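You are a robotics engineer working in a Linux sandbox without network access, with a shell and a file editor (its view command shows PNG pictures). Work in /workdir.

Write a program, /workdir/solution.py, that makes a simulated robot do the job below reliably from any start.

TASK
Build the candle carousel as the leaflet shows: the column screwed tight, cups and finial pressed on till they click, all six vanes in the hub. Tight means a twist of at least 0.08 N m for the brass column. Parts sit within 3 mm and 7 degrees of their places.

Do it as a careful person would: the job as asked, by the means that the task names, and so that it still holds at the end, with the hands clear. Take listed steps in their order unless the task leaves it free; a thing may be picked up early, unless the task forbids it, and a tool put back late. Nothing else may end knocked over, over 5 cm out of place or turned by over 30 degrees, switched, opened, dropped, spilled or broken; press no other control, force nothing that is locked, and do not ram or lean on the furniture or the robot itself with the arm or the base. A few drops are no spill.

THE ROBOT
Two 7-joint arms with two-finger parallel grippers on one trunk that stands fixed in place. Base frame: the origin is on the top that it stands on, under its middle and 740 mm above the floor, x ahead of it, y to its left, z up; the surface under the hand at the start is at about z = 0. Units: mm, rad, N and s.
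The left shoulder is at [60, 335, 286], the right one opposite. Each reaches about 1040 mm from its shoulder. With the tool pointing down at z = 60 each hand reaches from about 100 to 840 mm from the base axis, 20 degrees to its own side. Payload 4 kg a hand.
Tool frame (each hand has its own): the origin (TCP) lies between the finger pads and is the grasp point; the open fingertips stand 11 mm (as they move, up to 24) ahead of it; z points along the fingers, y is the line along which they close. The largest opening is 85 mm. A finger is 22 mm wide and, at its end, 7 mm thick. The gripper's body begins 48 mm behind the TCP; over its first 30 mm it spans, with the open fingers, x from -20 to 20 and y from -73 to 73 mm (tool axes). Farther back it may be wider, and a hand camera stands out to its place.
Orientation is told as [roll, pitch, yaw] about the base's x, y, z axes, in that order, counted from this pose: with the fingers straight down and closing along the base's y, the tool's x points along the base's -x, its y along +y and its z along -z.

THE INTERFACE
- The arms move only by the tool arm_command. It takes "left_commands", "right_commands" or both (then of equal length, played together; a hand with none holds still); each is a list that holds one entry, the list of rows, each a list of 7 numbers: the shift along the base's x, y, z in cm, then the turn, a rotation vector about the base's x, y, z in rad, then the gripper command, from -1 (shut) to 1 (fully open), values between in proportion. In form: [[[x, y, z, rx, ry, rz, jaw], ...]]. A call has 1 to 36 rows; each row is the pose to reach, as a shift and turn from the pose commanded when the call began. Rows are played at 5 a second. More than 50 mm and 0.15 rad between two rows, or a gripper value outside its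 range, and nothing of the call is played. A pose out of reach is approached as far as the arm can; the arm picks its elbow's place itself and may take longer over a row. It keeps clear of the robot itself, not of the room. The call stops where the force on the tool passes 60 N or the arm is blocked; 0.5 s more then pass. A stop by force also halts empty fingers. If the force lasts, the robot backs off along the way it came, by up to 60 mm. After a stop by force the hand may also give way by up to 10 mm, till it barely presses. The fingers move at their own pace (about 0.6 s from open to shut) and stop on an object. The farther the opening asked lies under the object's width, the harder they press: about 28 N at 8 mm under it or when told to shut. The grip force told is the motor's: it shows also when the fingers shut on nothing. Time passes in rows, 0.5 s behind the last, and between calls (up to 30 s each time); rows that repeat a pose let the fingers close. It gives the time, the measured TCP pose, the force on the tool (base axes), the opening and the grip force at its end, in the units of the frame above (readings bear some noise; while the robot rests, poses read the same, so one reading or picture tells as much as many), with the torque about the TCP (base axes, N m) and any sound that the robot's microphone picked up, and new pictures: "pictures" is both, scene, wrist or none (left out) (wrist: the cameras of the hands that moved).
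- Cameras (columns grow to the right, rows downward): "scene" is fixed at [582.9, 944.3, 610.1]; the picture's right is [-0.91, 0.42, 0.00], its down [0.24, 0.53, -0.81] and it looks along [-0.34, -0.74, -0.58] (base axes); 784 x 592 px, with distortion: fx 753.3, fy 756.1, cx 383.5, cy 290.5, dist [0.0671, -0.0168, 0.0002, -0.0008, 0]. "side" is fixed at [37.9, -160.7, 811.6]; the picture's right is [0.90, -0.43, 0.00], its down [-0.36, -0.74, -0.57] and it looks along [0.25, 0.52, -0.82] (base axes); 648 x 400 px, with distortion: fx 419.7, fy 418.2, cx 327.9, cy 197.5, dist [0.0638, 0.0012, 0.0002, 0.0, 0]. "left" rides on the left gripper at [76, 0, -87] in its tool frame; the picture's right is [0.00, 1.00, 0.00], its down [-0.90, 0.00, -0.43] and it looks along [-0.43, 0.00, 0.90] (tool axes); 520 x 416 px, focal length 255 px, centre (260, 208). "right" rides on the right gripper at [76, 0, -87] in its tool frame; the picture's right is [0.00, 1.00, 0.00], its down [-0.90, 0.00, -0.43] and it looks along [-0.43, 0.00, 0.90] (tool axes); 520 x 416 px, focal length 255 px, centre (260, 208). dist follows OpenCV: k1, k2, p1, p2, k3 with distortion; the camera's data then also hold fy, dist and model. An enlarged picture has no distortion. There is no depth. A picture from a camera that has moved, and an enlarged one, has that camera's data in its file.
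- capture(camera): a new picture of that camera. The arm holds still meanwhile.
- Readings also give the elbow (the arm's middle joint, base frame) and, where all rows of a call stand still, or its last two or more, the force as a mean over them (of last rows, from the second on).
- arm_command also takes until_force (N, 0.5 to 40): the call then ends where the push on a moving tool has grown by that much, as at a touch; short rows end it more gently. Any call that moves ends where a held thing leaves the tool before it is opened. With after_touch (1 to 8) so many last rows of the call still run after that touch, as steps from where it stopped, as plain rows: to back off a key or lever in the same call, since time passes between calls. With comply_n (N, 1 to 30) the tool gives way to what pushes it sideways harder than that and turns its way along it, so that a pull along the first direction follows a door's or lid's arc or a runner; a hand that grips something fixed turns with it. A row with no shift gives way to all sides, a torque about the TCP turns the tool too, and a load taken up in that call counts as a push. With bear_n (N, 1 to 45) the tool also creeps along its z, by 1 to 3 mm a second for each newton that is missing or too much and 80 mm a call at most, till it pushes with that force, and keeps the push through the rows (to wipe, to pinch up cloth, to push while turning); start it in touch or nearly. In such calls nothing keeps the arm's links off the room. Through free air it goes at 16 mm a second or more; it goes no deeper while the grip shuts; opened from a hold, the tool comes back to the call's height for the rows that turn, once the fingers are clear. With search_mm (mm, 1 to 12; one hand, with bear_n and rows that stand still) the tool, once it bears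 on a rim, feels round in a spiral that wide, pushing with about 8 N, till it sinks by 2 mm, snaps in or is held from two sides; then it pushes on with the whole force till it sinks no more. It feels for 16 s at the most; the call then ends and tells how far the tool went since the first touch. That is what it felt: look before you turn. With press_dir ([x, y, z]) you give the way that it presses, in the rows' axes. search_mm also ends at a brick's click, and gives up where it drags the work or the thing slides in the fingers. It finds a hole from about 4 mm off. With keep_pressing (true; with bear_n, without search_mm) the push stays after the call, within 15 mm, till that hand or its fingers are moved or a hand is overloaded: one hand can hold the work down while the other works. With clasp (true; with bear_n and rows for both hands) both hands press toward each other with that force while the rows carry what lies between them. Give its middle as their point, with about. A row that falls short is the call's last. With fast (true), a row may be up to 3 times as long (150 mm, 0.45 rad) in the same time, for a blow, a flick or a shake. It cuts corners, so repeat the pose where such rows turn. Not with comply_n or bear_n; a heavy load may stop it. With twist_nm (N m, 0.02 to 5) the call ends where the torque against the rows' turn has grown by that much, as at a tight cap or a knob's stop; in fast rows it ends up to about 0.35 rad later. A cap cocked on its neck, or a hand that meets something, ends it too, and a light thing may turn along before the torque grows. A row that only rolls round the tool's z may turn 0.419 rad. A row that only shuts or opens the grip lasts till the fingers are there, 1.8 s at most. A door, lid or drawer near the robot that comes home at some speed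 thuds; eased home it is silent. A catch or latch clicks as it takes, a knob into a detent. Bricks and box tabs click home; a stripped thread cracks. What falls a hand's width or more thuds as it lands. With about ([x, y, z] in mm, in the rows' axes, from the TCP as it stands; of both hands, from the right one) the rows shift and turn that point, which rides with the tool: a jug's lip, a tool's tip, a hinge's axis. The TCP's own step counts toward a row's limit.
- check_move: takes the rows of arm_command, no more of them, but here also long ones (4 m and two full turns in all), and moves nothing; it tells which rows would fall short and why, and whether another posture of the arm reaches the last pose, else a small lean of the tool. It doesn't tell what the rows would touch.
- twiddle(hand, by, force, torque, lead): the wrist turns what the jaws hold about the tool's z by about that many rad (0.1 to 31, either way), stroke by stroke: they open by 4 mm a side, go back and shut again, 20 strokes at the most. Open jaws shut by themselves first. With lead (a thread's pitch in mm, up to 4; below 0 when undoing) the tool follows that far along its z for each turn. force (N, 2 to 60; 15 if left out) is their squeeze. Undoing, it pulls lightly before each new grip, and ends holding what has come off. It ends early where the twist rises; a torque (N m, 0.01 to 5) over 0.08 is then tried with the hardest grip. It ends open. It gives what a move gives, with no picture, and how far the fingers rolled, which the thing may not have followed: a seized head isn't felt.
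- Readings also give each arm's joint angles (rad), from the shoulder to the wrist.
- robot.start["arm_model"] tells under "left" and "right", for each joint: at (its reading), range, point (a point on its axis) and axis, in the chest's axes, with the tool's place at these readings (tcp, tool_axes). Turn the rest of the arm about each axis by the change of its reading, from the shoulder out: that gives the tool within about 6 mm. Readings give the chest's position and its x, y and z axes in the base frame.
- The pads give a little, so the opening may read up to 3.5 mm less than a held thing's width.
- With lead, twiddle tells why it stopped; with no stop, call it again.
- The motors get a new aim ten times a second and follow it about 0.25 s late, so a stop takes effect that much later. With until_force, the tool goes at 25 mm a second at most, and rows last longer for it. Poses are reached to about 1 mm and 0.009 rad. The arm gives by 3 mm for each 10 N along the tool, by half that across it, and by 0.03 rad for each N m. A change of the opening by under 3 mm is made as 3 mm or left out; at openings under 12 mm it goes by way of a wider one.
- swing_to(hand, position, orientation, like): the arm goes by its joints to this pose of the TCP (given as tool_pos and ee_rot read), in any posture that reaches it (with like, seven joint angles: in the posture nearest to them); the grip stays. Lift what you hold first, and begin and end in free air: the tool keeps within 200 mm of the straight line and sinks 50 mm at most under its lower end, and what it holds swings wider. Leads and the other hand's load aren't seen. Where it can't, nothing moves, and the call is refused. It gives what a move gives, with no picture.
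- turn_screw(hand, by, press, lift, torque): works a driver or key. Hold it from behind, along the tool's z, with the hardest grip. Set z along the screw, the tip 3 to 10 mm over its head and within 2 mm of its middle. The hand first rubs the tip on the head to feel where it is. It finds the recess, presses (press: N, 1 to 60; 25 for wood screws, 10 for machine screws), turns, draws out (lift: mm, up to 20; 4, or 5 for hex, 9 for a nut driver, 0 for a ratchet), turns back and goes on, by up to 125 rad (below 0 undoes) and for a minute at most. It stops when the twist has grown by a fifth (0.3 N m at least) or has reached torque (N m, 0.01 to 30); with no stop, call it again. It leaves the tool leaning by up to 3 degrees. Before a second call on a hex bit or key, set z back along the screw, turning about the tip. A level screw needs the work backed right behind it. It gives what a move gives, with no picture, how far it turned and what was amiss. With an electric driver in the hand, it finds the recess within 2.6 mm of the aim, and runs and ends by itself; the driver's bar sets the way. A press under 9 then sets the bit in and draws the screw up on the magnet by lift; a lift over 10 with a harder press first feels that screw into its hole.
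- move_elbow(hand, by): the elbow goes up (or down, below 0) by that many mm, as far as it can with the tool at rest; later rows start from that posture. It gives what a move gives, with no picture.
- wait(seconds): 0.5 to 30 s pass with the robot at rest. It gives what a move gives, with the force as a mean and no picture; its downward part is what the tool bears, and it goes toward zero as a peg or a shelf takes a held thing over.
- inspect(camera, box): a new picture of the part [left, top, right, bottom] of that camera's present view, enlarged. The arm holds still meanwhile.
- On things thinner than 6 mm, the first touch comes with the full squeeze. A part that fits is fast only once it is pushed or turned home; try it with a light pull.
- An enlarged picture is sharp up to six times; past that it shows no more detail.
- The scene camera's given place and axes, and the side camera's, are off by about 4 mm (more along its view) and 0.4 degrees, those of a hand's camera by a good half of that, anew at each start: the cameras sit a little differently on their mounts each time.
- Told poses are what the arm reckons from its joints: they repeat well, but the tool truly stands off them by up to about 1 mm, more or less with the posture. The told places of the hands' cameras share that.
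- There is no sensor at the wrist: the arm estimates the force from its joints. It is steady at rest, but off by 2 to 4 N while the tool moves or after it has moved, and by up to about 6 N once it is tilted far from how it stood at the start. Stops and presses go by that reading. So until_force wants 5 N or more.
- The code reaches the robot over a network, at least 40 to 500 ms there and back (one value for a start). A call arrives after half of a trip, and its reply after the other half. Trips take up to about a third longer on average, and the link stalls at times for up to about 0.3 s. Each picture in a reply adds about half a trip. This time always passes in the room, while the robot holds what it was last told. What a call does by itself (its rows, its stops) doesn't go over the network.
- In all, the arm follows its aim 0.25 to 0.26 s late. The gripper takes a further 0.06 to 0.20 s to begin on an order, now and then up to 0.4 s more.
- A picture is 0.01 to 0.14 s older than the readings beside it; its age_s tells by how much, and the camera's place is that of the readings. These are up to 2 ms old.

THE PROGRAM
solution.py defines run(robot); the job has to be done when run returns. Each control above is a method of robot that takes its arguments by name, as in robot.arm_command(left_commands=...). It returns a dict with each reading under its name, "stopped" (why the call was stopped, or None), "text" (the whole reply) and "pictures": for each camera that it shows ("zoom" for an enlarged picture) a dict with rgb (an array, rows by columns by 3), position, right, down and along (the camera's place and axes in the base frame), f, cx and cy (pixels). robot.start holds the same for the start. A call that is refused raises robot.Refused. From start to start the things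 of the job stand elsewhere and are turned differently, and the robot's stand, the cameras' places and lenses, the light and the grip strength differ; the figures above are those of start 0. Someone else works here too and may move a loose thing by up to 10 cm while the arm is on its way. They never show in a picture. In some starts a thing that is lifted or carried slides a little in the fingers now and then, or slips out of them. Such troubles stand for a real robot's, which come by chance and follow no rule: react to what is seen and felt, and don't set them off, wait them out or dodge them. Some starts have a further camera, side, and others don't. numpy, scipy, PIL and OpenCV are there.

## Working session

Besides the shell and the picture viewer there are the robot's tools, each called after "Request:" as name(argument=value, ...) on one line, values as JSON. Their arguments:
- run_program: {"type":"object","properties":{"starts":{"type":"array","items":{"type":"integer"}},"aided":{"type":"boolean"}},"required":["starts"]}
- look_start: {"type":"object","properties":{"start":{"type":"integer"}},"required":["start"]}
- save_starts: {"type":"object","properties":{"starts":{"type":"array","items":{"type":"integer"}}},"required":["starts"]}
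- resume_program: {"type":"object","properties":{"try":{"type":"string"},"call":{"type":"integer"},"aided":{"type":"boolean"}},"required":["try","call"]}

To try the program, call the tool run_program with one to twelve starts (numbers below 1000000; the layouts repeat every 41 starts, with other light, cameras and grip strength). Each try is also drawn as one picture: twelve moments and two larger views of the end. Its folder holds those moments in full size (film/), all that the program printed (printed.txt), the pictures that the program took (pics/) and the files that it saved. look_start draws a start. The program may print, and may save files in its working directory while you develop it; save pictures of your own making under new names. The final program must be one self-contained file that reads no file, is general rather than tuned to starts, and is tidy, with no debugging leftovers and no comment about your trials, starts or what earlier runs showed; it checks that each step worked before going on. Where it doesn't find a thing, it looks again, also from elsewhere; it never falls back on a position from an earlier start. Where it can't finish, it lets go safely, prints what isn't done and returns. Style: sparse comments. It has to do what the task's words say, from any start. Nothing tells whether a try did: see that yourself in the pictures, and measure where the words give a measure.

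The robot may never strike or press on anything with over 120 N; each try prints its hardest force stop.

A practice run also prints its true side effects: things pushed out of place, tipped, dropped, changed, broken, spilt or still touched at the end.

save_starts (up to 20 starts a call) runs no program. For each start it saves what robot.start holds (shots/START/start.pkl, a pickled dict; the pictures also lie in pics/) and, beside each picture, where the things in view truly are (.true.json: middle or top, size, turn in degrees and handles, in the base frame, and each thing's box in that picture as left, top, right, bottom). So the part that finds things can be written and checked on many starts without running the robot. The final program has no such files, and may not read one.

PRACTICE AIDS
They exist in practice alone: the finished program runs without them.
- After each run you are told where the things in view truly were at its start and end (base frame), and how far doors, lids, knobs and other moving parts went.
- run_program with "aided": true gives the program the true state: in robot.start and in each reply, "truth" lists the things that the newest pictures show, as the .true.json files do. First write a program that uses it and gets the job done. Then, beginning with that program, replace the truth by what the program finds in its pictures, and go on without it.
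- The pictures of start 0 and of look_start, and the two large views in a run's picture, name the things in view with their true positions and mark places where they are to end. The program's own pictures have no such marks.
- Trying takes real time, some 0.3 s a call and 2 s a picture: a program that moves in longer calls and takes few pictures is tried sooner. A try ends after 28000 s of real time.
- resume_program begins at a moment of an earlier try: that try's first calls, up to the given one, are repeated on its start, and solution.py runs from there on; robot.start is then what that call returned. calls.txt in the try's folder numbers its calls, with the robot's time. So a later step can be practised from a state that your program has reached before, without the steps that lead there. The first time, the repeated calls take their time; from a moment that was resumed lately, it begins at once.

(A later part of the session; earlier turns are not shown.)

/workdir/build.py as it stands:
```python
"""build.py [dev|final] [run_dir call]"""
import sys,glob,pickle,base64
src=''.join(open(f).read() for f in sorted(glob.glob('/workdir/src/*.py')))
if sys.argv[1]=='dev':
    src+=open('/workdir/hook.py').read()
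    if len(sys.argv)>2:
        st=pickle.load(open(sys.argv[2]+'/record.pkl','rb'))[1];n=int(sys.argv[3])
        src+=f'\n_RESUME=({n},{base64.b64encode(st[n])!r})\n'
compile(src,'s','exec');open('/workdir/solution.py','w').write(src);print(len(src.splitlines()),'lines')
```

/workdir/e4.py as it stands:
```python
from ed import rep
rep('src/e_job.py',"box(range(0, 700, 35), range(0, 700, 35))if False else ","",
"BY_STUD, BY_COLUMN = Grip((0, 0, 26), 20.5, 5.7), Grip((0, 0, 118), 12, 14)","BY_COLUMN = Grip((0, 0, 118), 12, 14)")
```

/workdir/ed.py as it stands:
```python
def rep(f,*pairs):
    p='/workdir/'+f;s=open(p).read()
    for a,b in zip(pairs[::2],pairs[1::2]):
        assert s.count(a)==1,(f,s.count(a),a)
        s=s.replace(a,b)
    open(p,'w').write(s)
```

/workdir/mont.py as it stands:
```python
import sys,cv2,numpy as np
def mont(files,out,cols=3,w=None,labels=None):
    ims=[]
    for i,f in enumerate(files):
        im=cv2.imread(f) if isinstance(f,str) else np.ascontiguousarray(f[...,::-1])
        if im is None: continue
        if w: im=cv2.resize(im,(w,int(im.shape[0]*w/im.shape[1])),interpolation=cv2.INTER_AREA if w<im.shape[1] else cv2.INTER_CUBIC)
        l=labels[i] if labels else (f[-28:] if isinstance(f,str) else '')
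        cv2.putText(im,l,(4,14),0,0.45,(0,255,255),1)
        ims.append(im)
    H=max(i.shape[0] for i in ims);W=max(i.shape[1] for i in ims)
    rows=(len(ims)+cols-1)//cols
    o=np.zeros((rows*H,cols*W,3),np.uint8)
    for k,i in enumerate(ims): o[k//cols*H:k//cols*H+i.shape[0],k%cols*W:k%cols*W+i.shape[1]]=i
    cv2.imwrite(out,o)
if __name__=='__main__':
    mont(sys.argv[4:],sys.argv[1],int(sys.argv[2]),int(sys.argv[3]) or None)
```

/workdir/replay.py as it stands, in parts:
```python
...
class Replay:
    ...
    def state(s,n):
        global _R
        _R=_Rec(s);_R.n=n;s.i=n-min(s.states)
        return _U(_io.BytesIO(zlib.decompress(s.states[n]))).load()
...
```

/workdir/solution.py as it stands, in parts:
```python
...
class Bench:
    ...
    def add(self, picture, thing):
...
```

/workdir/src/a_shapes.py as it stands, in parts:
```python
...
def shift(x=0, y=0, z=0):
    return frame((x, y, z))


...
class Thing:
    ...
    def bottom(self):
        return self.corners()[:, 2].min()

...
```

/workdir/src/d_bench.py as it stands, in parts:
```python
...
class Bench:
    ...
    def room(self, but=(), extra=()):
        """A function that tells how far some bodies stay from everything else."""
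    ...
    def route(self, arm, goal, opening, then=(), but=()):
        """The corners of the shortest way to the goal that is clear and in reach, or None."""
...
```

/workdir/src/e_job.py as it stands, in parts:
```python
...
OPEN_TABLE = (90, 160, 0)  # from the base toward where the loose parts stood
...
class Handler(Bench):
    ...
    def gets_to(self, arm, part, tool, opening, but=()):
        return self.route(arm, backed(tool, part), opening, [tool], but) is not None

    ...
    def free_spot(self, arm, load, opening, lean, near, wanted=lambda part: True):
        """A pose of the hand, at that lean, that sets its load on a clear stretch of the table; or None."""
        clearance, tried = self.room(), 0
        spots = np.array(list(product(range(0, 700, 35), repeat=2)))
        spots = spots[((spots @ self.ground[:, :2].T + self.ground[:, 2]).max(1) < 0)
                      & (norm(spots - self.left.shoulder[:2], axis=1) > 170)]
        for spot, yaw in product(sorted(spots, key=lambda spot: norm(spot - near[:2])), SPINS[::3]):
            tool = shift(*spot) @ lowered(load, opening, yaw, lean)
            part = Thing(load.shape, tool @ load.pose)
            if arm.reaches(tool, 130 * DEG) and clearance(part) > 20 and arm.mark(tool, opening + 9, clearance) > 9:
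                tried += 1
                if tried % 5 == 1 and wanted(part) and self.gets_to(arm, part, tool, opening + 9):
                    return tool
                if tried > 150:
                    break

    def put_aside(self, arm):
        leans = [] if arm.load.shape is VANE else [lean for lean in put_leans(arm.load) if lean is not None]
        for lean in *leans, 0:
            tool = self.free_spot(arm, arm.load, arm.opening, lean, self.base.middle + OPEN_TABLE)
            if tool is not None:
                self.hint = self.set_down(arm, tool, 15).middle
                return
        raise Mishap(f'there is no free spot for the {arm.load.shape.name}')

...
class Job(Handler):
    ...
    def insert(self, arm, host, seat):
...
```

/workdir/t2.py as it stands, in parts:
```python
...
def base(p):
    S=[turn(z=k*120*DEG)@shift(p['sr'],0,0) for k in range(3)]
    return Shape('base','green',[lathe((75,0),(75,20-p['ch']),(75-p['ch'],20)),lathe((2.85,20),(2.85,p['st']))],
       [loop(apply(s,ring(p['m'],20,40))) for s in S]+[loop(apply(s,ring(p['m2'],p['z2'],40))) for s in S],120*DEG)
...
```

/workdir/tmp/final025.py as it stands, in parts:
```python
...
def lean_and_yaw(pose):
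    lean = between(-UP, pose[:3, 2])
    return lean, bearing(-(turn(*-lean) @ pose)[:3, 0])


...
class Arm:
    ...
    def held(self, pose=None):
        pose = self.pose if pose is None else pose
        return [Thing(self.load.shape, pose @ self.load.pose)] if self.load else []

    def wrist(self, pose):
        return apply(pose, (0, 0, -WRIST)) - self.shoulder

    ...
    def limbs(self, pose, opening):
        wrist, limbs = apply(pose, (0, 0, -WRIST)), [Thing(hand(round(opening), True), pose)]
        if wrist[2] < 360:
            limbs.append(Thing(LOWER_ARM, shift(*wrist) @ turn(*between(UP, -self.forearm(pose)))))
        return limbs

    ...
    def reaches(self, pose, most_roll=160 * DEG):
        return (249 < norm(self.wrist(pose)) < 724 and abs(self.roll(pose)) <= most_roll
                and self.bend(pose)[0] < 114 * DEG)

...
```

```bash
cd /workdir && cat > /tmp/q.py <<'EOF'
exec(open('/workdir/replay.py').read())
R=Replay('027_start315')
print(sorted(R.states)[-12:])
job=R.state(441)
arm=job.right
print(arm.pose.round(1), arm.load.pose.round(2), arm.joints)
for i in range(436,446): print(i,R.log[i][0], (R.log[i][2]['text'][:300] if not isinstance(R.log[i][2],str) else R.log[i][2]) if R.log[i][0]=='check_move' else '')
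job.robot.check_move=lambda **k:{'text':'every row is in reach'}
tool=job.free_spot(arm,arm.load,arm.opening,0,job.base.middle+OPEN_TABLE)
print(tool.round(1), lean_and_yaw(tool), arm.reaches(tool), arm.reaches(shift(z=15)@tool,np.pi), norm(arm.wrist(tool)))
goal=shift(z=15)@tool
print(job.route(arm,goal,arm.opening))
cl=job.room()
for z in (0,12,25,38,55,75,95,120,145,170,200,230):
    p=shift(z=z)@goal
    b=arm.limbs(p,arm.opening)+arm.held(p)
    print(z, arm.reaches(p,np.pi), round(cl(*b),1), [round(x.bottom()+7) for x in b], norm(arm.wrist(p)))
EOF
python /tmp/q.py
```

```text
[274, 301, 313, 339, 365, 393, 402, 437, 441, 444, 447, 450]
[[   0.     1.     0.   190. ]
 [   1.    -0.     0.  -110. ]
 [   0.     0.    -1.   360.5]
 [   0.     0.     0.     1. ]] [[ 1.   0.  -0.2  3. ]
 [ 0.  -1.  -0.   0.1]
 [-0.2  0.  -1.  44.8]
 [ 0.   0.   0.   1. ]] [1.021, -0.138, -0.01, 1.812, 0.0, 1.464, 0.539]
436 arm_command 
437 arm_command 
438 check_move every row is in reach
439 check_move every row is in reach
440 arm_command 
441 arm_command 
442 check_move every row is in reach
443 check_move every row is in reach
444 arm_command 
445 check_move every row is in reach
[[  0.    1.   -0.  279.8]
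 [  1.   -0.   -0.  349. ]
 [ -0.    0.   -1.   45.8]
 [  0.    0.    0.    1. ]] (array([-0.,  0.,  0.]), np.float64(-1.5707963267948968)) True True 717.1797401236439
None
0 True 17.3 [43, 22] 718.7878127744145
12 True 17.4 [55, 34] 720.2966277252688
25 True 17.6 [68, 47] 722.1526754837761
38 False 21 [81, 60] 724.237351635745
55 False 21 [98, 77] 727.3051402312478
75 False 21 [118, 97] 731.4038696500548
95 False 21 [138, 117] 736.0234195128262
120 False 21 [163, 142] 742.5153473071806
145 False 21 [188, 167] 749.7850411298242
170 False 21 [213, 192] 757.8101179170159
200 False 21 [243, 222] 768.403835958554
230 False 21 [273, 252] 780.0081636843549
```

```bash
cd /workdir && cat > /tmp/e.py <<'EOF'
import sys; sys.path.insert(0,'/workdir')
from ed import rep
rep('src/e_job.py',
"""                if tried % 5 == 1 and wanted(part) and self.gets_to(arm, part, tool, opening + 9):
                    return tool
""",
"""                if tried % 5 == 1 and wanted(part) and self.route(arm, shift(z=15) @ tool, opening + 9, [tool]):
                    return tool
""",
"""        for lean in *leans, 0:
            tool = self.free_spot(arm, arm.load, arm.opening, lean, self.base.middle + OPEN_TABLE)
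""",
"""        for lean in *leans, 0:
            near = self.base.middle + OPEN_TABLE + self.chance.normal(0, 20, 3)
            tool = self.free_spot(arm, arm.load, arm.opening, lean, near)
""")
EOF
python /tmp/e.py; cat > /tmp/q.py <<'EOF'
exec(open('/workdir/replay.py').read())
R=Replay('027_start315')
for n in (437,441):
  job=R.state(n)
  arm=job.right
  job.robot.check_move=lambda **k:{'text':'every row is in reach'}
  for k in range(3):
    t=time.time()
    tool=job.free_spot(arm,arm.load,arm.opening,0,job.base.middle+OPEN_TABLE+job.chance.normal(0,20,3))
    print(tool[:3,3].round(1), norm(arm.wrist(tool)), job.route(arm,shift(z=15)@tool,arm.opening) is not None, round(time.time()-t,1))
EOF
python /tmp/q.py; cat t_f.py | head -40; for s in 311 312 313 314 316 317 319; do echo $s; grep "MISHAP\|SLIP\|slipped" runs/027_start$s/log.txt | cut -c1-110 | head -30; done
```

```text
[209.  350.2  45.8] 699.833912393247 True 4.8
[209.  350.2  45.8] 699.833912393247 True 4.7
[209.  350.2  45.8] 699.833912393247 True 4.6
[209.  350.2  45.8] 699.833912393247 True 2.5
[209.  350.2  45.8] 699.833912393247 True 2.4
[209.  350.2  45.8] 699.833912393247 True 2.5
exec(open('/workdir/fake.py').read())
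for n in map(int,sys.argv[1:]):
    F,job=begin(n);t=time.time();o=io.StringIO()
    with contextlib.redirect_stdout(o): job.build()
    P=[l.split() for l in _LOG if 'PICK' in l]
    print(n,o.getvalue().strip()[-80:],' '.join(p[3][0]+p[4][:2]+p[-3] for p in P),job.base.pose[:2,3].round(),f'{time.time()-t:.0f}s',*[l for l in _LOG if any(w in l for w in ('ROUTE','MISHAP','RELAY','swing'))],flush=True)
311
[140 328s] MISHAP the cup did not go in
[420 747s] MISHAP the vane did not go in
[462 807s] MISHAP the vane did not go in
[535 921s] MISHAP the vane did not go in
[588 1003s] MISHAP the vane did not go in
[588 1003s] MISHAP the hand has no room at the hub
[588 1003s] MISHAP the hand has no room at the hub
[651 1101s] MISHAP the vane did not go in
312
[57 71s] MISHAP the column is not in its seat
[157 332s] MISHAP the cup did not go in
[234 446s] MISHAP the cup slipped out of the fingers
[313 563s] MISHAP the candle did not go in
[409 710s] MISHAP the hub did not go in
[455 772s] MISHAP the finial did not go in
[631 1040s] MISHAP the vane did not go in
313
[143 298s] MISHAP the cup did not go in
[282 480s] MISHAP the candle did not go in
[381 602s] MISHAP the hub did not go in
[422 650s] MISHAP the finial did not go in
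[477 717s] MISHAP the vane did not go in
314
[148 336s] MISHAP the cup did not go in
[366 656s] MISHAP the hub did not go in
[408 714s] MISHAP the finial did not go in
[520 878s] MISHAP the vane did not go in
[570 949s] MISHAP the vane did not go in
316
[188 357s] MISHAP the cup did not go in
[283 484s] MISHAP the candle did not go in
[378 602s] MISHAP the hub did not go in
[422 652s] MISHAP the finial did not go in
[602 879s] MISHAP the vane did not go in
[602 879s] MISHAP the hand has no room at the hub
[602 879s] MISHAP the hand has no room at the hub
[714 1036s] MISHAP the vane did not go in
[714 1036s] MISHAP the hand has no room at the hub
[714 1036s] MISHAP the hand has no room at the hub
317
[59 61s] MISHAP the column is not in its seat
[165 311s] MISHAP the cup did not go in
[291 482s] MISHAP the candle did not go in
[580 876s] MISHAP the vane did not go in
[621 926s] MISHAP the vane did not go in
[621 926s] MISHAP the hand has no room at the hub
[621 926s] MISHAP the hand has no room at the hub
319
[156 328s] MISHAP the cup did not go in
[310 535s] MISHAP the candle did not go in
[383 629s] MISHAP the hub did not go in
[487 769s] MISHAP the vane did not go in
```

```bash
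cd /workdir && cat > /tmp/e.py <<'EOF'
import sys; sys.path.insert(0,'/workdir')
from ed import rep
rep('src/e_job.py',
"""            near = self.base.middle + OPEN_TABLE + self.chance.normal(0, 20, 3)
            tool = self.free_spot(arm, arm.load, arm.opening, lean, near)
""",
"""            tool = self.free_spot(arm, arm.load, arm.opening, lean, self.base.middle + OPEN_TABLE)
""")
EOF
python /tmp/e.py; cat t_r.py | head -50; (timeout 280 python t_f.py 33 5 21 | cut -c1-400) & (timeout 280 python t_r.py CUP 0 6 | cut -c1-250) ; wait
```

```text
"""relay planning on random lying parts"""
exec(open('/workdir/fake.py').read())
shape=globals()[sys.argv[1]];seeds=range(int(sys.argv[2]),int(sys.argv[3]))
for seed in seeds:
    rnd=np.random.default_rng(seed);F,job=begin([0,1,2,3,5,7][seed%6])
    with contextlib.redirect_stdout(io.StringIO()):
        job.survey()
        if shape is not COLUMN: job.base.move_to(shift(322,254)@turn(z=15*DEG))
        for sh in LEAFLET:
            if sh is shape: break
            while job.free_seats(sh):
                h,seat=job.free_seats(sh)[0];t=[t for t in job.loose if t.shape is sh][0];job.loose.remove(t);t.pose=h.pose@seat@shift(z=-4*(sh is COLUMN));h.fitted.append(t);job.fast.append(t)
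        L=[t for t in job.loose if t.shape is shape];src=L[rnd.integers(len(L))]
        for t in L:
            if t is src or shape is not VANE or rnd.random()<.9: job.loose.remove(t)
        keep=[t for t in job.loose if t.shape is shape];job.fixtures+=keep;job.loose=[t for t in job.loose if t not in keep];job.missing=lambda s:1*(s is shape and bool(F.world))
        R=rests(shape);k=rnd.integers(len(R));cl=job.room()
        while True:
            xy=src.middle[:2]+rnd.random()**2*(job.base.middle[:2]-src.middle[:2])+rnd.normal(0,25,2);t=lay(shape,R[k],xy,rnd.random()*7)
            if cl(t)>1 and all(o.gap(t.skin())>1 for o in job.things()): break
        job.loose.append(t);_LOG.clear();t0=time.time();res='loop';gap=cl(t)
        try:
            for i in range(5):
                if job.hint is not None: job.search([shape],job.views_of(job.hint));job.hint=None
                try: arm=job.fetch(shape)
                except Mishap as e:
                    if 'pass' not in str(e): raise
                    job.put_aside([a for a in job.arms if a.load][0]);continue
                if arm: res="ok" if job.lookout(arm,*job.target) is not None else "nolook";break
        except Mishap as e: res=str(e)
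    print(seed,'rest',k,xy.round(),f'gap {gap:.0f}',res,f'{time.time()-t0:.0f}s',' | '.join(' '.join(w[2:4]+w[-6:]).replace('tilt ','t').replace('lean ','l').replace('yaw ','y').replace('drop ','d') for w in (l.split() for l in _LOG if 'PICK' in l or 'PUT' in l)),*[l.split('MEET')[1][5:45] for l in _LOG if 'MEET' in l],flush=True)
0 rest 1 [467. 436.] gap 21 ok 6s PICK left t0 l0 y175 | PUT base t0 d-0.0 l0 | PICK left t180 l45 y-79 | PUT cup t90 d0.0 l45 | PICK left t83 l30 y120 | PUT cup t8 d-0.0 l45 | PICK left t0 l10 y175
1 rest 1 [349. 361.] gap 21 ok 6s PICK left t0 l0 y175 | PUT base t0 d-0.0 l0 | PICK left t180 l45 y-125 | PUT cup t90 d0.0 l45 | PICK left t83 l45 y120 | PUT cup t0 d0.0 l38 | PICK left t0 l10 y-155
2 rest 0 [419. 387.] gap 21 ok 3s PICK left t0 l0 y175 | PUT base t0 d-0.0 l0 | PICK left t0 l10 y-170
3 rest 0 [471. 525.] gap 21 ok 3s PICK left t0 l0 y175 | PUT base t0 d-0.0 l0 | PICK left t0 l10 y-152
4 rest 2 [428. 400.] gap 21 ok 6s PICK left t0 l0 y175 | PUT base t0 d-0.0 l0 | PICK right t83 l30 y-116 | PUT cup t8 d0.0 l45 | PICK left t0 l10 y-160
5 rest 2 [376. 369.] gap 21 ok 4s PICK left t0 l0 y175 | PUT base t0 d-0.0 l0 | PICK left t83 l37 y-158 | PUT cup t0 d0.0 l45 | PICK left t0 l10 y-160
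33 the carousel is built lco0 lba0 lcu10 lcu10 lcu10 lca0 lca0 lca0 lhu0 lfi0 rva22 rva2 rva2 rva2 rva2 rva2 [320. 248.] 23s
5 the carousel is built lco0 lba0 lcu10 lcu10 lcu10 lca0 lca0 lca0 lhu0 lfi0 rva22 rva2 rva2 rva2 rva2 rva2 [320. 248.] 19s
21 the carousel is built lco0 lba0 lcu10 lcu10 lcu10 lca0 lca0 lca0 lhu0 lfi0 rva22 rva2 rva2 rva2 rva2 rva2 [320. 240.] 21s
```

```bash
cd /workdir && python build.py final && awk 'length>120{print FILENAME": "FNR": "length}' solution.py; wc -l solution.py; python - <<'EOF'
import ast,re,collections
src=open('/workdir/solution.py').read()
t=ast.parse(src)
names=set()
for n in ast.walk(t):
    if isinstance(n,(ast.FunctionDef,ast.ClassDef)): names.add(n.name)
    if isinstance(n,ast.Name) and isinstance(n.ctx,ast.Store): names.add(n.id)
    if isinstance(n,ast.Attribute) and isinstance(n.ctx,ast.Store): names.add(n.attr)
    if isinstance(n,ast.alias): names.add(n.asname or n.name)
    if isinstance(n,ast.arg): names.add(n.arg)
w=collections.Counter(re.findall(r'\w+',src))
print([n for n in names if w[n]<2])
EOF
cp solution.py tmp/final028.py; rm -rf src_v26; cp -r src src_v26; head -30 solution.py
```

```text
1928 lines
1928 solution.py
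['run']
"""Builds the candle carousel: column, cups, candles, hub, finial, vanes.

Every part is a union of convex pieces. The same model serves to find the part by its
colour, to measure it by its edges, and to keep the hands clear of it. Units: mm, rad, N.
"""
from collections import namedtuple
from contextlib import suppress
from functools import cached_property, lru_cache
from itertools import chain, islice, product, takewhile

import cv2
import numpy as np
from numpy.linalg import inv, norm
from scipy.ndimage import map_coordinates
from scipy.spatial import ConvexHull, cKDTree
from scipy.spatial.transform import Rotation

DEG = np.pi / 180
UP = np.array([0., 0., 1.])
FAR = 25
WORKSPACE = np.array([[-150, -150], [800, 800]])


# ---------------------------------------------------------------- poses

def frame(origin=(0, 0, 0), axes=np.eye(3)):
    T = np.eye(4)
    T[:3, :3], T[:3, 3] = axes, origin
    return T
```

Request:
run_program(starts=[400,401,402,403,404,405,406,407,408,409,410,411])

```text
start 400: the program ran to its end; ended at 936 s after 558 calls; force stops 0; side effects: none; picture: runs/028_start400/film.png
truly, at the start (base frame, mm): carousel base middle [279.0, 274.0, 15.0], turned -150.0 degrees; chime candle middle [587.0, 453.0, 36.0], turned -135.0 degrees; chime candle middle [555.0, 421.0, 36.0], turned -135.0 degrees; chime candle middle [523.0, 389.0, 36.0], turned -135.0 degrees; fan hub middle [305.0, 456.0, 18.0], turned -127.0 degrees; fan vane middle [90.0, 215.0, 24.0], turned -45.0 degrees; fan vane middle [51.0, 176.0, 24.0], turned -45.0 degrees; fan vane middle [12.0, 137.0, 24.0], turned -45.0 degrees; fan vane middle [206.0, 98.0, 24.0], turned -45.0 degrees; fan vane middle [167.0, 59.0, 24.0], turned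 -45.0 degrees; fan vane middle [128.0, 20.0, 24.0], turned -45.0 degrees; brass column middle [460.0, 352.0, 71.0], turned -123.0 degrees; brass cup middle [458.0, 271.0, 12.0], turned -143.0 degrees; brass cup middle [395.0, 411.0, 12.0], turned -101.0 degrees; brass cup middle [511.0, 495.0, 12.0], turned -158.0 degrees; flame finial middle [417.0, 573.0, 16.0], turned -146.0 degrees
truly, at the end (base frame, mm): carousel base middle [321.0, 248.0, 15.0], turned -111.0 degrees; chime candle middle [278.0, 212.0, 54.0], turned -135.0 degrees; chime candle middle [312.0, 303.0, 54.0], turned 105.0 degrees; chime candle middle [374.0, 228.0, 54.0], turned -16.0 degrees; fan hub middle [321.0, 248.0, 157.0], turned -142.0 degrees; fan vane middle [373.0, 227.0, 161.0], turned -22.0 degrees; fan vane middle [270.0, 269.0, 161.0], turned 158.0 degrees; fan vane middle [366.0, 282.0, 160.0], turned 38.0 degrees; fan vane middle [278.0, 214.0, 163.0], turned -142.0 degrees; fan vane middle [329.0, 193.0, 163.0], turned -82.0 degrees; fan vane middle [314.0, 303.0, 160.0], turned 98.0 degrees; brass column middle [321.0, 248.0, 91.0], turned -103.0 degrees; brass cup middle [374.0, 228.0, 27.0], turned -163.0 degrees; brass cup middle [312.0, 303.0, 27.0], turned -32.0 degrees; brass cup middle [278.0, 212.0, 27.0], turned 52.0 degrees; flame finial middle [322.0, 249.0, 182.0], turned 163.0 degrees
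the cup is not where it was
the carousel is built

start 401: the program ran to its end; ended at 977 s after 570 calls; force stops 0; side effects: none; picture: runs/028_start401/film.png
truly, at the start (base frame, mm): carousel base middle [267.0, 259.0, 15.0], turned -166.0 degrees; chime candle middle [587.0, 453.0, 36.0], turned -135.0 degrees; chime candle middle [555.0, 421.0, 36.0], turned -135.0 degrees; chime candle middle [523.0, 389.0, 36.0], turned -135.0 degrees; fan hub middle [244.0, 493.0, 18.0], turned -143.0 degrees; fan vane middle [89.0, 215.0, 24.0], turned -45.0 degrees; fan vane middle [51.0, 176.0, 24.0], turned -45.0 degrees; fan vane middle [12.0, 137.0, 24.0], turned -45.0 degrees; fan vane middle [206.0, 98.0, 24.0], turned -45.0 degrees; fan vane middle [167.0, 59.0, 24.0], turned -45.0 degrees; fan vane middle [128.0, 20.0, 24.0], turned -45.0 degrees; brass column middle [467.0, 334.0, 71.0], turned -140.0 degrees; brass cup middle [450.0, 286.0, 12.0], turned -134.0 degrees; brass cup middle [509.0, 445.0, 12.0], turned -121.0 degrees; brass cup middle [450.0, 467.0, 12.0], turned -122.0 degrees; flame finial middle [392.0, 357.0, 16.0], turned -151.0 degrees
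truly, at the end (base frame, mm): carousel base middle [321.0, 255.0, 15.0], turned 135.0 degrees; chime candle middle [281.0, 216.0, 54.0], turned -131.0 degrees; chime candle middle [307.0, 309.0, 54.0], turned 110.0 degrees; chime candle middle [375.0, 240.0, 54.0], turned 50.0 degrees; fan hub middle [321.0, 255.0, 157.0], turned 154.0 degrees; fan vane middle [326.0, 200.0, 162.0], turned -86.0 degrees; fan vane middle [317.0, 311.0, 161.0], turned 94.0 degrees; fan vane middle [371.0, 231.0, 161.0], turned -26.0 degrees; fan vane middle [271.0, 280.0, 162.0], turned 154.0 degrees; fan vane middle [275.0, 224.0, 163.0], turned -146.0 degrees; fan vane middle [367.0, 287.0, 160.0], turned 34.0 degrees; brass column middle [321.0, 255.0, 91.0], turned 138.0 degrees; brass cup middle [375.0, 241.0, 27.0], turned 100.0 degrees; brass cup middle [281.0, 216.0, 27.0], turned 153.0 degrees; brass cup middle [307.0, 310.0, 27.0], turned -47.0 degrees; flame finial middle [322.0, 256.0, 182.0], turned -178.0 degrees
the carousel is built

start 402: the program ran to its end; ended at 997 s after 613 calls; force stops 0; side effects: none; picture: runs/028_start402/film.png
truly, at the start (base frame, mm): carousel base middle [285.0, 306.0, 15.0], turned -139.0 degrees; chime candle middle [587.0, 453.0, 36.0], turned -135.0 degrees; chime candle middle [555.0, 421.0, 36.0], turned -135.0 degrees; chime candle middle [523.0, 389.0, 36.0], turned -135.0 degrees; fan hub middle [258.0, 495.0, 18.0], turned -105.0 degrees; fan vane middle [89.0, 215.0, 24.0], turned -45.0 degrees; fan vane middle [51.0, 176.0, 24.0], turned -45.0 degrees; fan vane middle [12.0, 137.0, 24.0], turned -45.0 degrees; fan vane middle [206.0, 98.0, 24.0], turned -45.0 degrees; fan vane middle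 [167.0, 59.0, 24.0], turned -45.0 degrees; fan vane middle [128.0, 20.0, 24.0], turned -45.0 degrees; brass column middle [441.0, 241.0, 71.0], turned -168.0 degrees; brass cup middle [395.0, 426.0, 12.0], turned -127.0 degrees; brass cup middle [456.0, 470.0, 12.0], turned -142.0 degrees; brass cup middle [519.0, 536.0, 12.0], turned -126.0 degrees; flame finial middle [374.0, 497.0, 16.0], turned -147.0 degrees
truly, at the end (base frame, mm): carousel base middle [321.0, 250.0, 15.0], turned -109.0 degrees; chime candle middle [279.0, 213.0, 54.0], turned -134.0 degrees; chime candle middle [310.0, 304.0, 54.0], turned 106.0 degrees; chime candle middle [374.0, 231.0, 54.0], turned 46.0 degrees; fan hub middle [321.0, 250.0, 157.0], turned -142.0 degrees; fan vane middle [372.0, 229.0, 162.0], turned -22.0 degrees; fan vane middle [269.0, 271.0, 161.0], turned 158.0 degrees; fan vane middle [365.0, 284.0, 162.0], turned 38.0 degrees; fan vane middle [277.0, 216.0, 161.0], turned -142.0 degrees; fan vane middle [328.0, 195.0, 162.0], turned -82.0 degrees; fan vane middle [313.0, 305.0, 161.0], turned 98.0 degrees; brass column middle [321.0, 250.0, 91.0], turned -133.0 degrees; brass cup middle [374.0, 231.0, 27.0], turned -165.0 degrees; brass cup middle [310.0, 304.0, 27.0], turned -70.0 degrees; brass cup middle [279.0, 213.0, 27.0], turned 86.0 degrees; flame finial middle [320.0, 250.0, 182.0], turned 172.0 degrees
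the cup did not go in
the finial did not go in
the carousel is built

start 403: the program ran to its end; ended at 870 s after 579 calls; force stops 0; side effects: none; picture: runs/028_start403/film.png
truly, at the start (base frame, mm): carousel base middle [307.0, 257.0, 15.0], turned -103.0 degrees; chime candle middle [587.0, 453.0, 36.0], turned -135.0 degrees; chime candle middle [555.0, 421.0, 36.0], turned -135.0 degrees; chime candle middle [523.0, 389.0, 36.0], turned -135.0 degrees; fan hub middle [200.0, 391.0, 18.0], turned -170.0 degrees; fan vane middle [89.0, 215.0, 24.0], turned -45.0 degrees; fan vane middle [51.0, 176.0, 24.0], turned -45.0 degrees; fan vane middle [12.0, 137.0, 24.0], turned -45.0 degrees; fan vane middle [206.0, 98.0, 24.0], turned -45.0 degrees; fan vane middle [167.0, 59.0, 24.0], turned -45.0 degrees; fan vane middle [128.0, 20.0, 24.0], turned -45.0 degrees; brass column middle [447.0, 382.0, 71.0], turned -160.0 degrees; brass cup middle [369.0, 435.0, 12.0], turned -128.0 degrees; brass cup middle [420.0, 476.0, 12.0], turned -167.0 degrees; brass cup middle [496.0, 532.0, 12.0], turned -152.0 degrees; flame finial middle [299.0, 496.0, 16.0], turned -153.0 degrees
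truly, at the end (base frame, mm): carousel base middle [321.0, 240.0, 15.0], turned -112.0 degrees; chime candle middle [277.0, 205.0, 54.0], turned -137.0 degrees; chime candle middle [314.0, 295.0, 54.0], turned 163.0 degrees; chime candle middle [373.0, 219.0, 54.0], turned -17.0 degrees; fan hub middle [321.0, 240.0, 157.0], turned 157.0 degrees; fan vane middle [373.0, 218.0, 161.0], turned -23.0 degrees; fan vane middle [270.0, 262.0, 161.0], turned 157.0 degrees; fan vane middle [366.0, 273.0, 161.0], turned 37.0 degrees; fan vane middle [277.0, 207.0, 162.0], turned -143.0 degrees; fan vane middle [315.0, 295.0, 161.0], turned 97.0 degrees; fan vane middle [328.0, 185.0, 162.0], turned -83.0 degrees; brass column middle [321.0, 240.0, 91.0], turned 168.0 degrees; brass cup middle [373.0, 219.0, 27.0], turned -171.0 degrees; brass cup middle [314.0, 295.0, 27.0], turned -89.0 degrees; brass cup middle [277.0, 205.0, 27.0], turned 56.0 degrees; flame finial middle [322.0, 240.0, 182.0], turned 154.0 degrees
the vane did not go in
the carousel is built

start 404: the program ran to its end; ended at 1045 s after 600 calls; force stops 0; side effects: none; picture: runs/028_start404/film.png
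truly, at the start (base frame, mm): carousel base middle [278.0, 263.0, 15.0], turned -126.0 degrees; chime candle middle [587.0, 453.0, 36.0], turned -135.0 degrees; chime candle middle [555.0, 421.0, 36.0], turned -135.0 degrees; chime candle middle [523.0, 389.0, 36.0], turned -135.0 degrees; fan hub middle [280.0, 461.0, 18.0], turned -99.0 degrees; fan vane middle [90.0, 215.0, 24.0], turned -45.0 degrees; fan vane middle [12.0, 137.0, 24.0], turned -45.0 degrees; fan vane middle [206.0, 98.0, 24.0], turned -45.0 degrees; fan vane middle [167.0, 59.0, 24.0], turned -45.0 degrees; fan vane middle [128.0, 20.0, 24.0], turned -45.0 degrees; brass column middle [461.0, 325.0, 71.0], turned -152.0 degrees; brass cup middle [412.0, 367.0, 12.0], turned -132.0 degrees; brass cup middle [428.0, 507.0, 12.0], turned -154.0 degrees; brass cup middle [408.0, 606.0, 12.0], turned -140.0 degrees; flame finial middle [440.0, 453.0, 16.0], turned -123.0 degrees; carousel leaflet middle [525.0, 132.0, 133.0], turned -123.0 degrees
truly, at the end (base frame, mm): carousel base middle [321.0, 247.0, 15.0], turned -111.0 degrees; chime candle middle [278.0, 212.0, 54.0], turned -75.0 degrees; chime candle middle [312.0, 303.0, 54.0], turned 104.0 degrees; chime candle middle [373.0, 228.0, 54.0], turned -15.0 degrees; fan hub middle [321.0, 247.0, 157.0], turned -150.0 degrees; fan vane middle [370.0, 220.0, 160.0], turned -30.0 degrees; fan vane middle [273.0, 275.0, 163.0], turned 150.0 degrees; fan vane middle [369.0, 275.0, 161.0], turned 30.0 degrees; fan vane middle [273.0, 219.0, 162.0], turned -150.0 degrees; fan vane middle [321.0, 303.0, 162.0], turned 90.0 degrees; fan vane middle [321.0, 192.0, 161.0], turned -90.0 degrees; brass column middle [321.0, 247.0, 91.0], turned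 -147.0 degrees; brass cup middle [374.0, 228.0, 27.0], turned -163.0 degrees; brass cup middle [312.0, 303.0, 27.0], turned -115.0 degrees; brass cup middle [278.0, 212.0, 27.0], turned 51.0 degrees; flame finial middle [322.0, 247.0, 182.0], turned -163.0 degrees
the base slipped out of the fingers
the cup slipped out of the fingers
the carousel is built

start 405: the program ran to its end; ended at 869 s after 578 calls; force stops 0; side effects: none; picture: runs/028_start405/film.png
truly, at the start (base frame, mm): carousel base middle [270.0, 247.0, 15.0], turned -151.0 degrees; chime candle middle [587.0, 453.0, 36.0], turned -135.0 degrees; chime candle middle [555.0, 421.0, 36.0], turned -135.0 degrees; chime candle middle [523.0, 389.0, 36.0], turned -135.0 degrees; fan hub middle [249.0, 448.0, 18.0], turned -163.0 degrees; fan vane middle [89.0, 215.0, 24.0], turned -45.0 degrees; fan vane middle [51.0, 176.0, 24.0], turned -45.0 degrees; fan vane middle [12.0, 137.0, 24.0], turned -45.0 degrees; fan vane middle [206.0, 98.0, 24.0], turned -45.0 degrees; fan vane middle [167.0, 59.0, 24.0], turned -45.0 degrees; fan vane middle [128.0, 20.0, 24.0], turned -45.0 degrees; brass column middle [472.0, 327.0, 71.0], turned -133.0 degrees; brass cup middle [401.0, 419.0, 12.0], turned -133.0 degrees; brass cup middle [439.0, 474.0, 12.0], turned -106.0 degrees; brass cup middle [436.0, 582.0, 12.0], turned -147.0 degrees; flame finial middle [337.0, 550.0, 16.0], turned -119.0 degrees
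truly, at the end (base frame, mm): carousel base middle [314.0, 231.0, 15.0], turned -111.0 degrees; chime candle middle [366.0, 211.0, 54.0], turned -17.0 degrees; chime candle middle [270.0, 196.0, 54.0], turned -136.0 degrees; chime candle middle [306.0, 287.0, 54.0], turned 164.0 degrees; fan hub middle [314.0, 231.0, 157.0], turned 157.0 degrees; fan vane middle [365.0, 209.0, 161.0], turned -23.0 degrees; fan vane middle [263.0, 253.0, 162.0], turned 157.0 degrees; fan vane middle [270.0, 198.0, 162.0], turned -143.0 degrees; fan vane middle [321.0, 176.0, 161.0], turned -83.0 degrees; fan vane middle [359.0, 265.0, 161.0], turned 37.0 degrees; fan vane middle [308.0, 287.0, 161.0], turned 97.0 degrees; brass column middle [314.0, 231.0, 91.0], turned -114.0 degrees; brass cup middle [306.0, 287.0, 27.0], turned -54.0 degrees; brass cup middle [270.0, 196.0, 27.0], turned 103.0 degrees; brass cup middle [366.0, 211.0, 27.0], turned 162.0 degrees; flame finial middle [315.0, 231.0, 182.0], turned 177.0 degrees
the carousel is built

start 406: the program ran to its end; ended at 840 s after 573 calls; force stops 0; side effects: none; picture: runs/028_start406/film.png
truly, at the start (base frame, mm): carousel base middle [339.0, 239.0, 15.0], turned -147.0 degrees; chime candle middle [587.0, 453.0, 36.0], turned -135.0 degrees; chime candle middle [555.0, 421.0, 36.0], turned -135.0 degrees; chime candle middle [523.0, 389.0, 36.0], turned -135.0 degrees; fan hub middle [279.0, 453.0, 18.0], turned -158.0 degrees; fan vane middle [89.0, 215.0, 24.0], turned -45.0 degrees; fan vane middle [51.0, 176.0, 24.0], turned -45.0 degrees; fan vane middle [12.0, 137.0, 24.0], turned -45.0 degrees; fan vane middle [206.0, 98.0, 24.0], turned -45.0 degrees; fan vane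 middle [167.0, 59.0, 24.0], turned -45.0 degrees; fan vane middle [128.0, 20.0, 24.0], turned -45.0 degrees; brass column middle [467.0, 341.0, 71.0], turned -118.0 degrees; brass cup middle [429.0, 399.0, 12.0], turned -151.0 degrees; brass cup middle [407.0, 468.0, 12.0], turned -128.0 degrees; brass cup middle [481.0, 468.0, 12.0], turned -128.0 degrees; flame finial middle [450.0, 539.0, 16.0], turned -149.0 degrees
truly, at the end (base frame, mm): carousel base middle [341.0, 239.0, 15.0], turned -147.0 degrees; chime candle middle [285.0, 236.0, 54.0], turned -172.0 degrees; chime candle middle [366.0, 289.0, 54.0], turned 128.0 degrees; chime candle middle [371.0, 192.0, 54.0], turned -52.0 degrees; fan hub middle [341.0, 238.0, 157.0], turned 152.0 degrees; fan vane middle [390.0, 212.0, 161.0], turned -28.0 degrees; fan vane middle [292.0, 264.0, 162.0], turned 152.0 degrees; fan vane middle [388.0, 268.0, 161.0], turned 32.0 degrees; fan vane middle [294.0, 209.0, 161.0], turned -148.0 degrees; fan vane middle [343.0, 183.0, 161.0], turned -88.0 degrees; fan vane middle [339.0, 294.0, 162.0], turned 92.0 degrees; brass column middle [341.0, 239.0, 91.0], turned -126.0 degrees; brass cup middle [366.0, 289.0, 27.0], turned 139.0 degrees; brass cup middle [372.0, 192.0, 27.0], turned 166.0 degrees; brass cup middle [285.0, 236.0, 27.0], turned 106.0 degrees; flame finial middle [341.0, 238.0, 182.0], turned 163.0 degrees
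the cup is not where it was
the finial did not go in
the vane did not go in
the carousel is built

start 407: the program ran to its end; ended at 938 s after 584 calls; force stops 0; side effects: none; picture: runs/028_start407/film.png
truly, at the start (base frame, mm): carousel base middle [264.0, 248.0, 15.0], turned -125.0 degrees; chime candle middle [587.0, 453.0, 36.0], turned -135.0 degrees; chime candle middle [555.0, 421.0, 36.0], turned -135.0 degrees; chime candle middle [523.0, 389.0, 36.0], turned -135.0 degrees; fan hub middle [244.0, 419.0, 18.0], turned -133.0 degrees; fan vane middle [89.0, 215.0, 24.0], turned -45.0 degrees; fan vane middle [51.0, 176.0, 24.0], turned -45.0 degrees; fan vane middle [12.0, 137.0, 24.0], turned -45.0 degrees; fan vane middle [206.0, 98.0, 24.0], turned -45.0 degrees; fan vane middle [167.0, 59.0, 24.0], turned -45.0 degrees; fan vane middle [128.0, 20.0, 24.0], turned -45.0 degrees; brass column middle [458.0, 364.0, 71.0], turned -165.0 degrees; brass cup middle [423.0, 270.0, 12.0], turned -173.0 degrees; brass cup middle [440.0, 477.0, 12.0], turned -140.0 degrees; brass cup middle [414.0, 424.0, 12.0], turned -148.0 degrees; flame finial middle [270.0, 551.0, 16.0], turned -159.0 degrees
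truly, at the end (base frame, mm): carousel base middle [313.0, 225.0, 15.0], turned -118.0 degrees; chime candle middle [266.0, 195.0, 54.0], turned -82.0 degrees; chime candle middle [311.0, 280.0, 54.0], turned 157.0 degrees; chime candle middle [363.0, 199.0, 54.0], turned -22.0 degrees; fan hub middle [313.0, 225.0, 157.0], turned 152.0 degrees; fan vane middle [315.0, 170.0, 163.0], turned -88.0 degrees; fan vane middle [311.0, 281.0, 159.0], turned 92.0 degrees; fan vane middle [362.0, 199.0, 163.0], turned -28.0 degrees; fan vane middle [263.0, 251.0, 159.0], turned 152.0 degrees; fan vane middle [360.0, 255.0, 161.0], turned 32.0 degrees; fan vane middle [266.0, 195.0, 161.0], turned -148.0 degrees; brass column middle [313.0, 225.0, 91.0], turned 178.0 degrees; brass cup middle [363.0, 199.0, 27.0], turned 150.0 degrees; brass cup middle [266.0, 195.0, 27.0], turned 61.0 degrees; brass cup middle [311.0, 281.0, 27.0], turned -75.0 degrees; flame finial middle [312.0, 226.0, 182.0], turned 123.0 degrees
the carousel is built

start 408: the program ran to its end; ended at 859 s after 596 calls; force stops 0; side effects: none; picture: runs/028_start408/film.png
truly, at the start (base frame, mm): carousel base middle [317.0, 269.0, 15.0], turned -145.0 degrees; chime candle middle [587.0, 453.0, 36.0], turned -135.0 degrees; chime candle middle [555.0, 421.0, 36.0], turned -135.0 degrees; chime candle middle [523.0, 389.0, 36.0], turned -135.0 degrees; fan hub middle [237.0, 402.0, 18.0], turned -106.0 degrees; fan vane middle [89.0, 215.0, 24.0], turned -45.0 degrees; fan vane middle [51.0, 176.0, 24.0], turned -45.0 degrees; fan vane middle [12.0, 137.0, 24.0], turned -45.0 degrees; fan vane middle [206.0, 98.0, 24.0], turned -45.0 degrees; fan vane middle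 [167.0, 59.0, 24.0], turned -45.0 degrees; fan vane middle [128.0, 20.0, 24.0], turned -45.0 degrees; brass column middle [484.0, 304.0, 71.0], turned -99.0 degrees; brass cup middle [459.0, 350.0, 12.0], turned -146.0 degrees; brass cup middle [398.0, 375.0, 12.0], turned -111.0 degrees; brass cup middle [536.0, 482.0, 12.0], turned -152.0 degrees; flame finial middle [345.0, 533.0, 16.0], turned -170.0 degrees
truly, at the end (base frame, mm): carousel base middle [322.0, 249.0, 15.0], turned -105.0 degrees; chime candle middle [282.0, 209.0, 54.0], turned -131.0 degrees; chime candle middle [308.0, 302.0, 54.0], turned 170.0 degrees; chime candle middle [376.0, 234.0, 54.0], turned 49.0 degrees; fan hub middle [322.0, 248.0, 157.0], turned -145.0 degrees; fan vane middle [373.0, 225.0, 162.0], turned -25.0 degrees; fan vane middle [272.0, 272.0, 161.0], turned 155.0 degrees; fan vane middle [367.0, 281.0, 162.0], turned 35.0 degrees; fan vane middle [277.0, 216.0, 161.0], turned -145.0 degrees; fan vane middle [317.0, 304.0, 161.0], turned 95.0 degrees; fan vane middle [327.0, 193.0, 161.0], turned -85.0 degrees; brass column middle [322.0, 249.0, 91.0], turned -72.0 degrees; brass cup middle [308.0, 303.0, 27.0], turned -51.0 degrees; brass cup middle [376.0, 234.0, 27.0], turned -135.0 degrees; brass cup middle [282.0, 209.0, 27.0], turned 102.0 degrees; flame finial middle [322.0, 248.0, 182.0], turned 101.0 degrees
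the finial is not where it was
the carousel is built

start 409: the program ran to its end; ended at 1003 s after 668 calls; force stops 0; side effects: none; picture: runs/028_start409/film.png
truly, at the start (base frame, mm): carousel base middle [281.0, 231.0, 15.0], turned -118.0 degrees; chime candle middle [587.0, 453.0, 36.0], turned -135.0 degrees; chime candle middle [555.0, 421.0, 36.0], turned -135.0 degrees; chime candle middle [523.0, 389.0, 36.0], turned -135.0 degrees; fan hub middle [215.0, 408.0, 18.0], turned -141.0 degrees; fan vane middle [89.0, 215.0, 24.0], turned -45.0 degrees; fan vane middle [51.0, 176.0, 24.0], turned -45.0 degrees; fan vane middle [12.0, 137.0, 24.0], turned -45.0 degrees; fan vane middle [206.0, 98.0, 24.0], turned -45.0 degrees; fan vane middle [167.0, 59.0, 24.0], turned -45.0 degrees; fan vane middle [128.0, 20.0, 24.0], turned -45.0 degrees; brass column middle [434.0, 356.0, 71.0], turned -151.0 degrees; brass cup middle [328.0, 383.0, 12.0], turned -97.0 degrees; brass cup middle [410.0, 449.0, 12.0], turned -171.0 degrees; brass cup middle [526.0, 516.0, 12.0], turned -149.0 degrees; flame finial middle [276.0, 489.0, 16.0], turned -149.0 degrees
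truly, at the end (base frame, mm): carousel base middle [306.0, 206.0, 15.0], turned -119.0 degrees; chime candle middle [259.0, 177.0, 54.0], turned -84.0 degrees; chime candle middle [305.0, 262.0, 54.0], turned 157.0 degrees; chime candle middle [356.0, 179.0, 54.0], turned -24.0 degrees; fan hub middle [306.0, 206.0, 157.0], turned -143.0 degrees; fan vane middle [358.0, 185.0, 160.0], turned -22.0 degrees; fan vane middle [255.0, 227.0, 163.0], turned 157.0 degrees; fan vane middle [350.0, 240.0, 163.0], turned 38.0 degrees; fan vane middle [262.0, 172.0, 160.0], turned -143.0 degrees; fan vane middle [299.0, 261.0, 164.0], turned 98.0 degrees; fan vane middle [314.0, 151.0, 158.0], turned -82.0 degrees; brass column middle [306.0, 206.0, 91.0], turned -170.0 degrees; brass cup middle [355.0, 180.0, 27.0], turned -126.0 degrees; brass cup middle [305.0, 262.0, 27.0], turned -100.0 degrees; brass cup middle [258.0, 177.0, 27.0], turned 53.0 degrees; flame finial middle [307.0, 205.0, 182.0], turned 149.0 degrees
the vane slipped out of the fingers
the carousel is built

start 410: the program ran to its end; ended at 1119 s after 694 calls; force stops 0; side effects: none; picture: runs/028_start410/film.png
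truly, at the start (base frame, mm): carousel base middle [274.0, 264.0, 15.0], turned -152.0 degrees; chime candle middle [587.0, 453.0, 36.0], turned -135.0 degrees; chime candle middle [555.0, 421.0, 36.0], turned -135.0 degrees; chime candle middle [523.0, 389.0, 36.0], turned -135.0 degrees; fan hub middle [254.0, 509.0, 18.0], turned -108.0 degrees; fan vane middle [89.0, 215.0, 24.0], turned -45.0 degrees; fan vane middle [51.0, 176.0, 24.0], turned -45.0 degrees; fan vane middle [12.0, 137.0, 24.0], turned -45.0 degrees; fan vane middle [206.0, 98.0, 24.0], turned -45.0 degrees; fan vane middle [167.0, 59.0, 24.0], turned -45.0 degrees; fan vane middle [128.0, 20.0, 24.0], turned -45.0 degrees; brass column middle [440.0, 301.0, 71.0], turned -125.0 degrees; brass cup middle [400.0, 434.0, 12.0], turned -112.0 degrees; brass cup middle [408.0, 348.0, 12.0], turned -136.0 degrees; brass cup middle [461.0, 448.0, 12.0], turned -152.0 degrees; flame finial middle [352.0, 463.0, 16.0], turned -121.0 degrees
truly, at the end (base frame, mm): carousel base middle [321.0, 240.0, 15.0], turned -113.0 degrees; chime candle middle [373.0, 219.0, 54.0], turned 41.0 degrees; chime candle middle [277.0, 206.0, 54.0], turned -137.0 degrees; chime candle middle [314.0, 296.0, 54.0], turned 162.0 degrees; fan hub middle [321.0, 241.0, 157.0], turned -149.0 degrees; fan vane middle [370.0, 214.0, 162.0], turned -29.0 degrees; fan vane middle [272.0, 267.0, 161.0], turned 151.0 degrees; fan vane middle [369.0, 270.0, 161.0], turned 31.0 degrees; fan vane middle [274.0, 212.0, 162.0], turned -149.0 degrees; fan vane middle [320.0, 296.0, 161.0], turned 91.0 degrees; fan vane middle [322.0, 185.0, 162.0], turned -89.0 degrees; brass column middle [321.0, 240.0, 91.0], turned -98.0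 degrees; brass cup middle [277.0, 206.0, 27.0], turned 94.0 degrees; brass cup middle [314.0, 296.0, 27.0], turned -39.0 degrees; brass cup middle [373.0, 219.0, 27.0], turned -165.0 degrees; flame finial middle [321.0, 241.0, 182.0], turned -170.0 degrees
the vane did not go in
the vane is not in its seat
the carousel is built

start 411: the program ran to its end; ended at 1038 s after 667 calls; force stops 0; side effects: carousel vane is still touched; picture: runs/028_start411/film.png
truly, at the start (base frame, mm): carousel base middle [304.0, 220.0, 15.0], turned -144.0 degrees; chime candle middle [587.0, 453.0, 36.0], turned -135.0 degrees; chime candle middle [555.0, 421.0, 36.0], turned -135.0 degrees; chime candle middle [523.0, 389.0, 36.0], turned -135.0 degrees; fan hub middle [228.0, 469.0, 18.0], turned -106.0 degrees; fan vane middle [89.0, 215.0, 24.0], turned -45.0 degrees; fan vane middle [51.0, 176.0, 24.0], turned -45.0 degrees; fan vane middle [12.0, 137.0, 24.0], turned -45.0 degrees; fan vane middle [206.0, 98.0, 24.0], turned -45.0 degrees; fan vane middle [167.0, 59.0, 24.0], turned -45.0 degrees; fan vane middle [128.0, 20.0, 24.0], turned -45.0 degrees; brass column middle [454.0, 255.0, 71.0], turned -149.0 degrees; brass cup middle [454.0, 373.0, 12.0], turned -141.0 degrees; brass cup middle [371.0, 367.0, 12.0], turned -154.0 degrees; brass cup middle [488.0, 441.0, 12.0], turned -120.0 degrees; flame finial middle [275.0, 525.0, 16.0], turned -170.0 degrees
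truly, at the end (base frame, mm): carousel base middle [314.0, 216.0, 15.0], turned -114.0 degrees; chime candle middle [269.0, 183.0, 54.0], turned -140.0 degrees; chime candle middle [309.0, 272.0, 54.0], turned 101.0 degrees; chime candle middle [365.0, 193.0, 54.0], turned -20.0 degrees; fan hub middle [314.0, 217.0, 157.0], turned -85.0 degrees; fan vane middle [264.0, 240.0, 160.0], turned 155.0 degrees; fan vane middle [365.0, 194.0, 162.0], turned -25.0 degrees; fan vane middle [359.0, 249.0, 159.0], turned 35.0 degrees; fan vane middle [269.0, 185.0, 163.0], turned -145.0 degrees; fan vane middle [162.0, 97.0, 355.0], turned -4.0 degrees; fan vane middle [309.0, 272.0, 158.0], turned 95.0 degrees; brass column middle [314.0, 216.0, 91.0], turned -131.0 degrees; brass cup middle [308.0, 272.0, 27.0], turned -125.0 degrees; brass cup middle [365.0, 193.0, 27.0], turned 171.0 degrees; brass cup middle [268.0, 183.0, 27.0], turned 113.0 degrees; flame finial middle [314.0, 218.0, 182.0], turned 126.0 degrees
the cup slipped out of the fingers
the fingers did not get the hub
the vane slipped out of the fingers
the left hand has no clear way
there is no free spot for the vane
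there is no free spot for the vane
there is no free spot for the vane
there is no free spot for the vane
there is no free spot for the vane
there is no free spot for the vane
there is no free spot for the vane
there is no free spot for the vane
there is no free spot for the vane
there is no free spot for the vane
there is no free spot for the vane
there is no free spot for the vane
there is no free spot for the vane
there is no free spot for the vane
there is no free spot for the vane
there is no free spot for the vane
there is no free spot for the vane
there is no free spot for the vane
not done: 1 x vane not fitted
```

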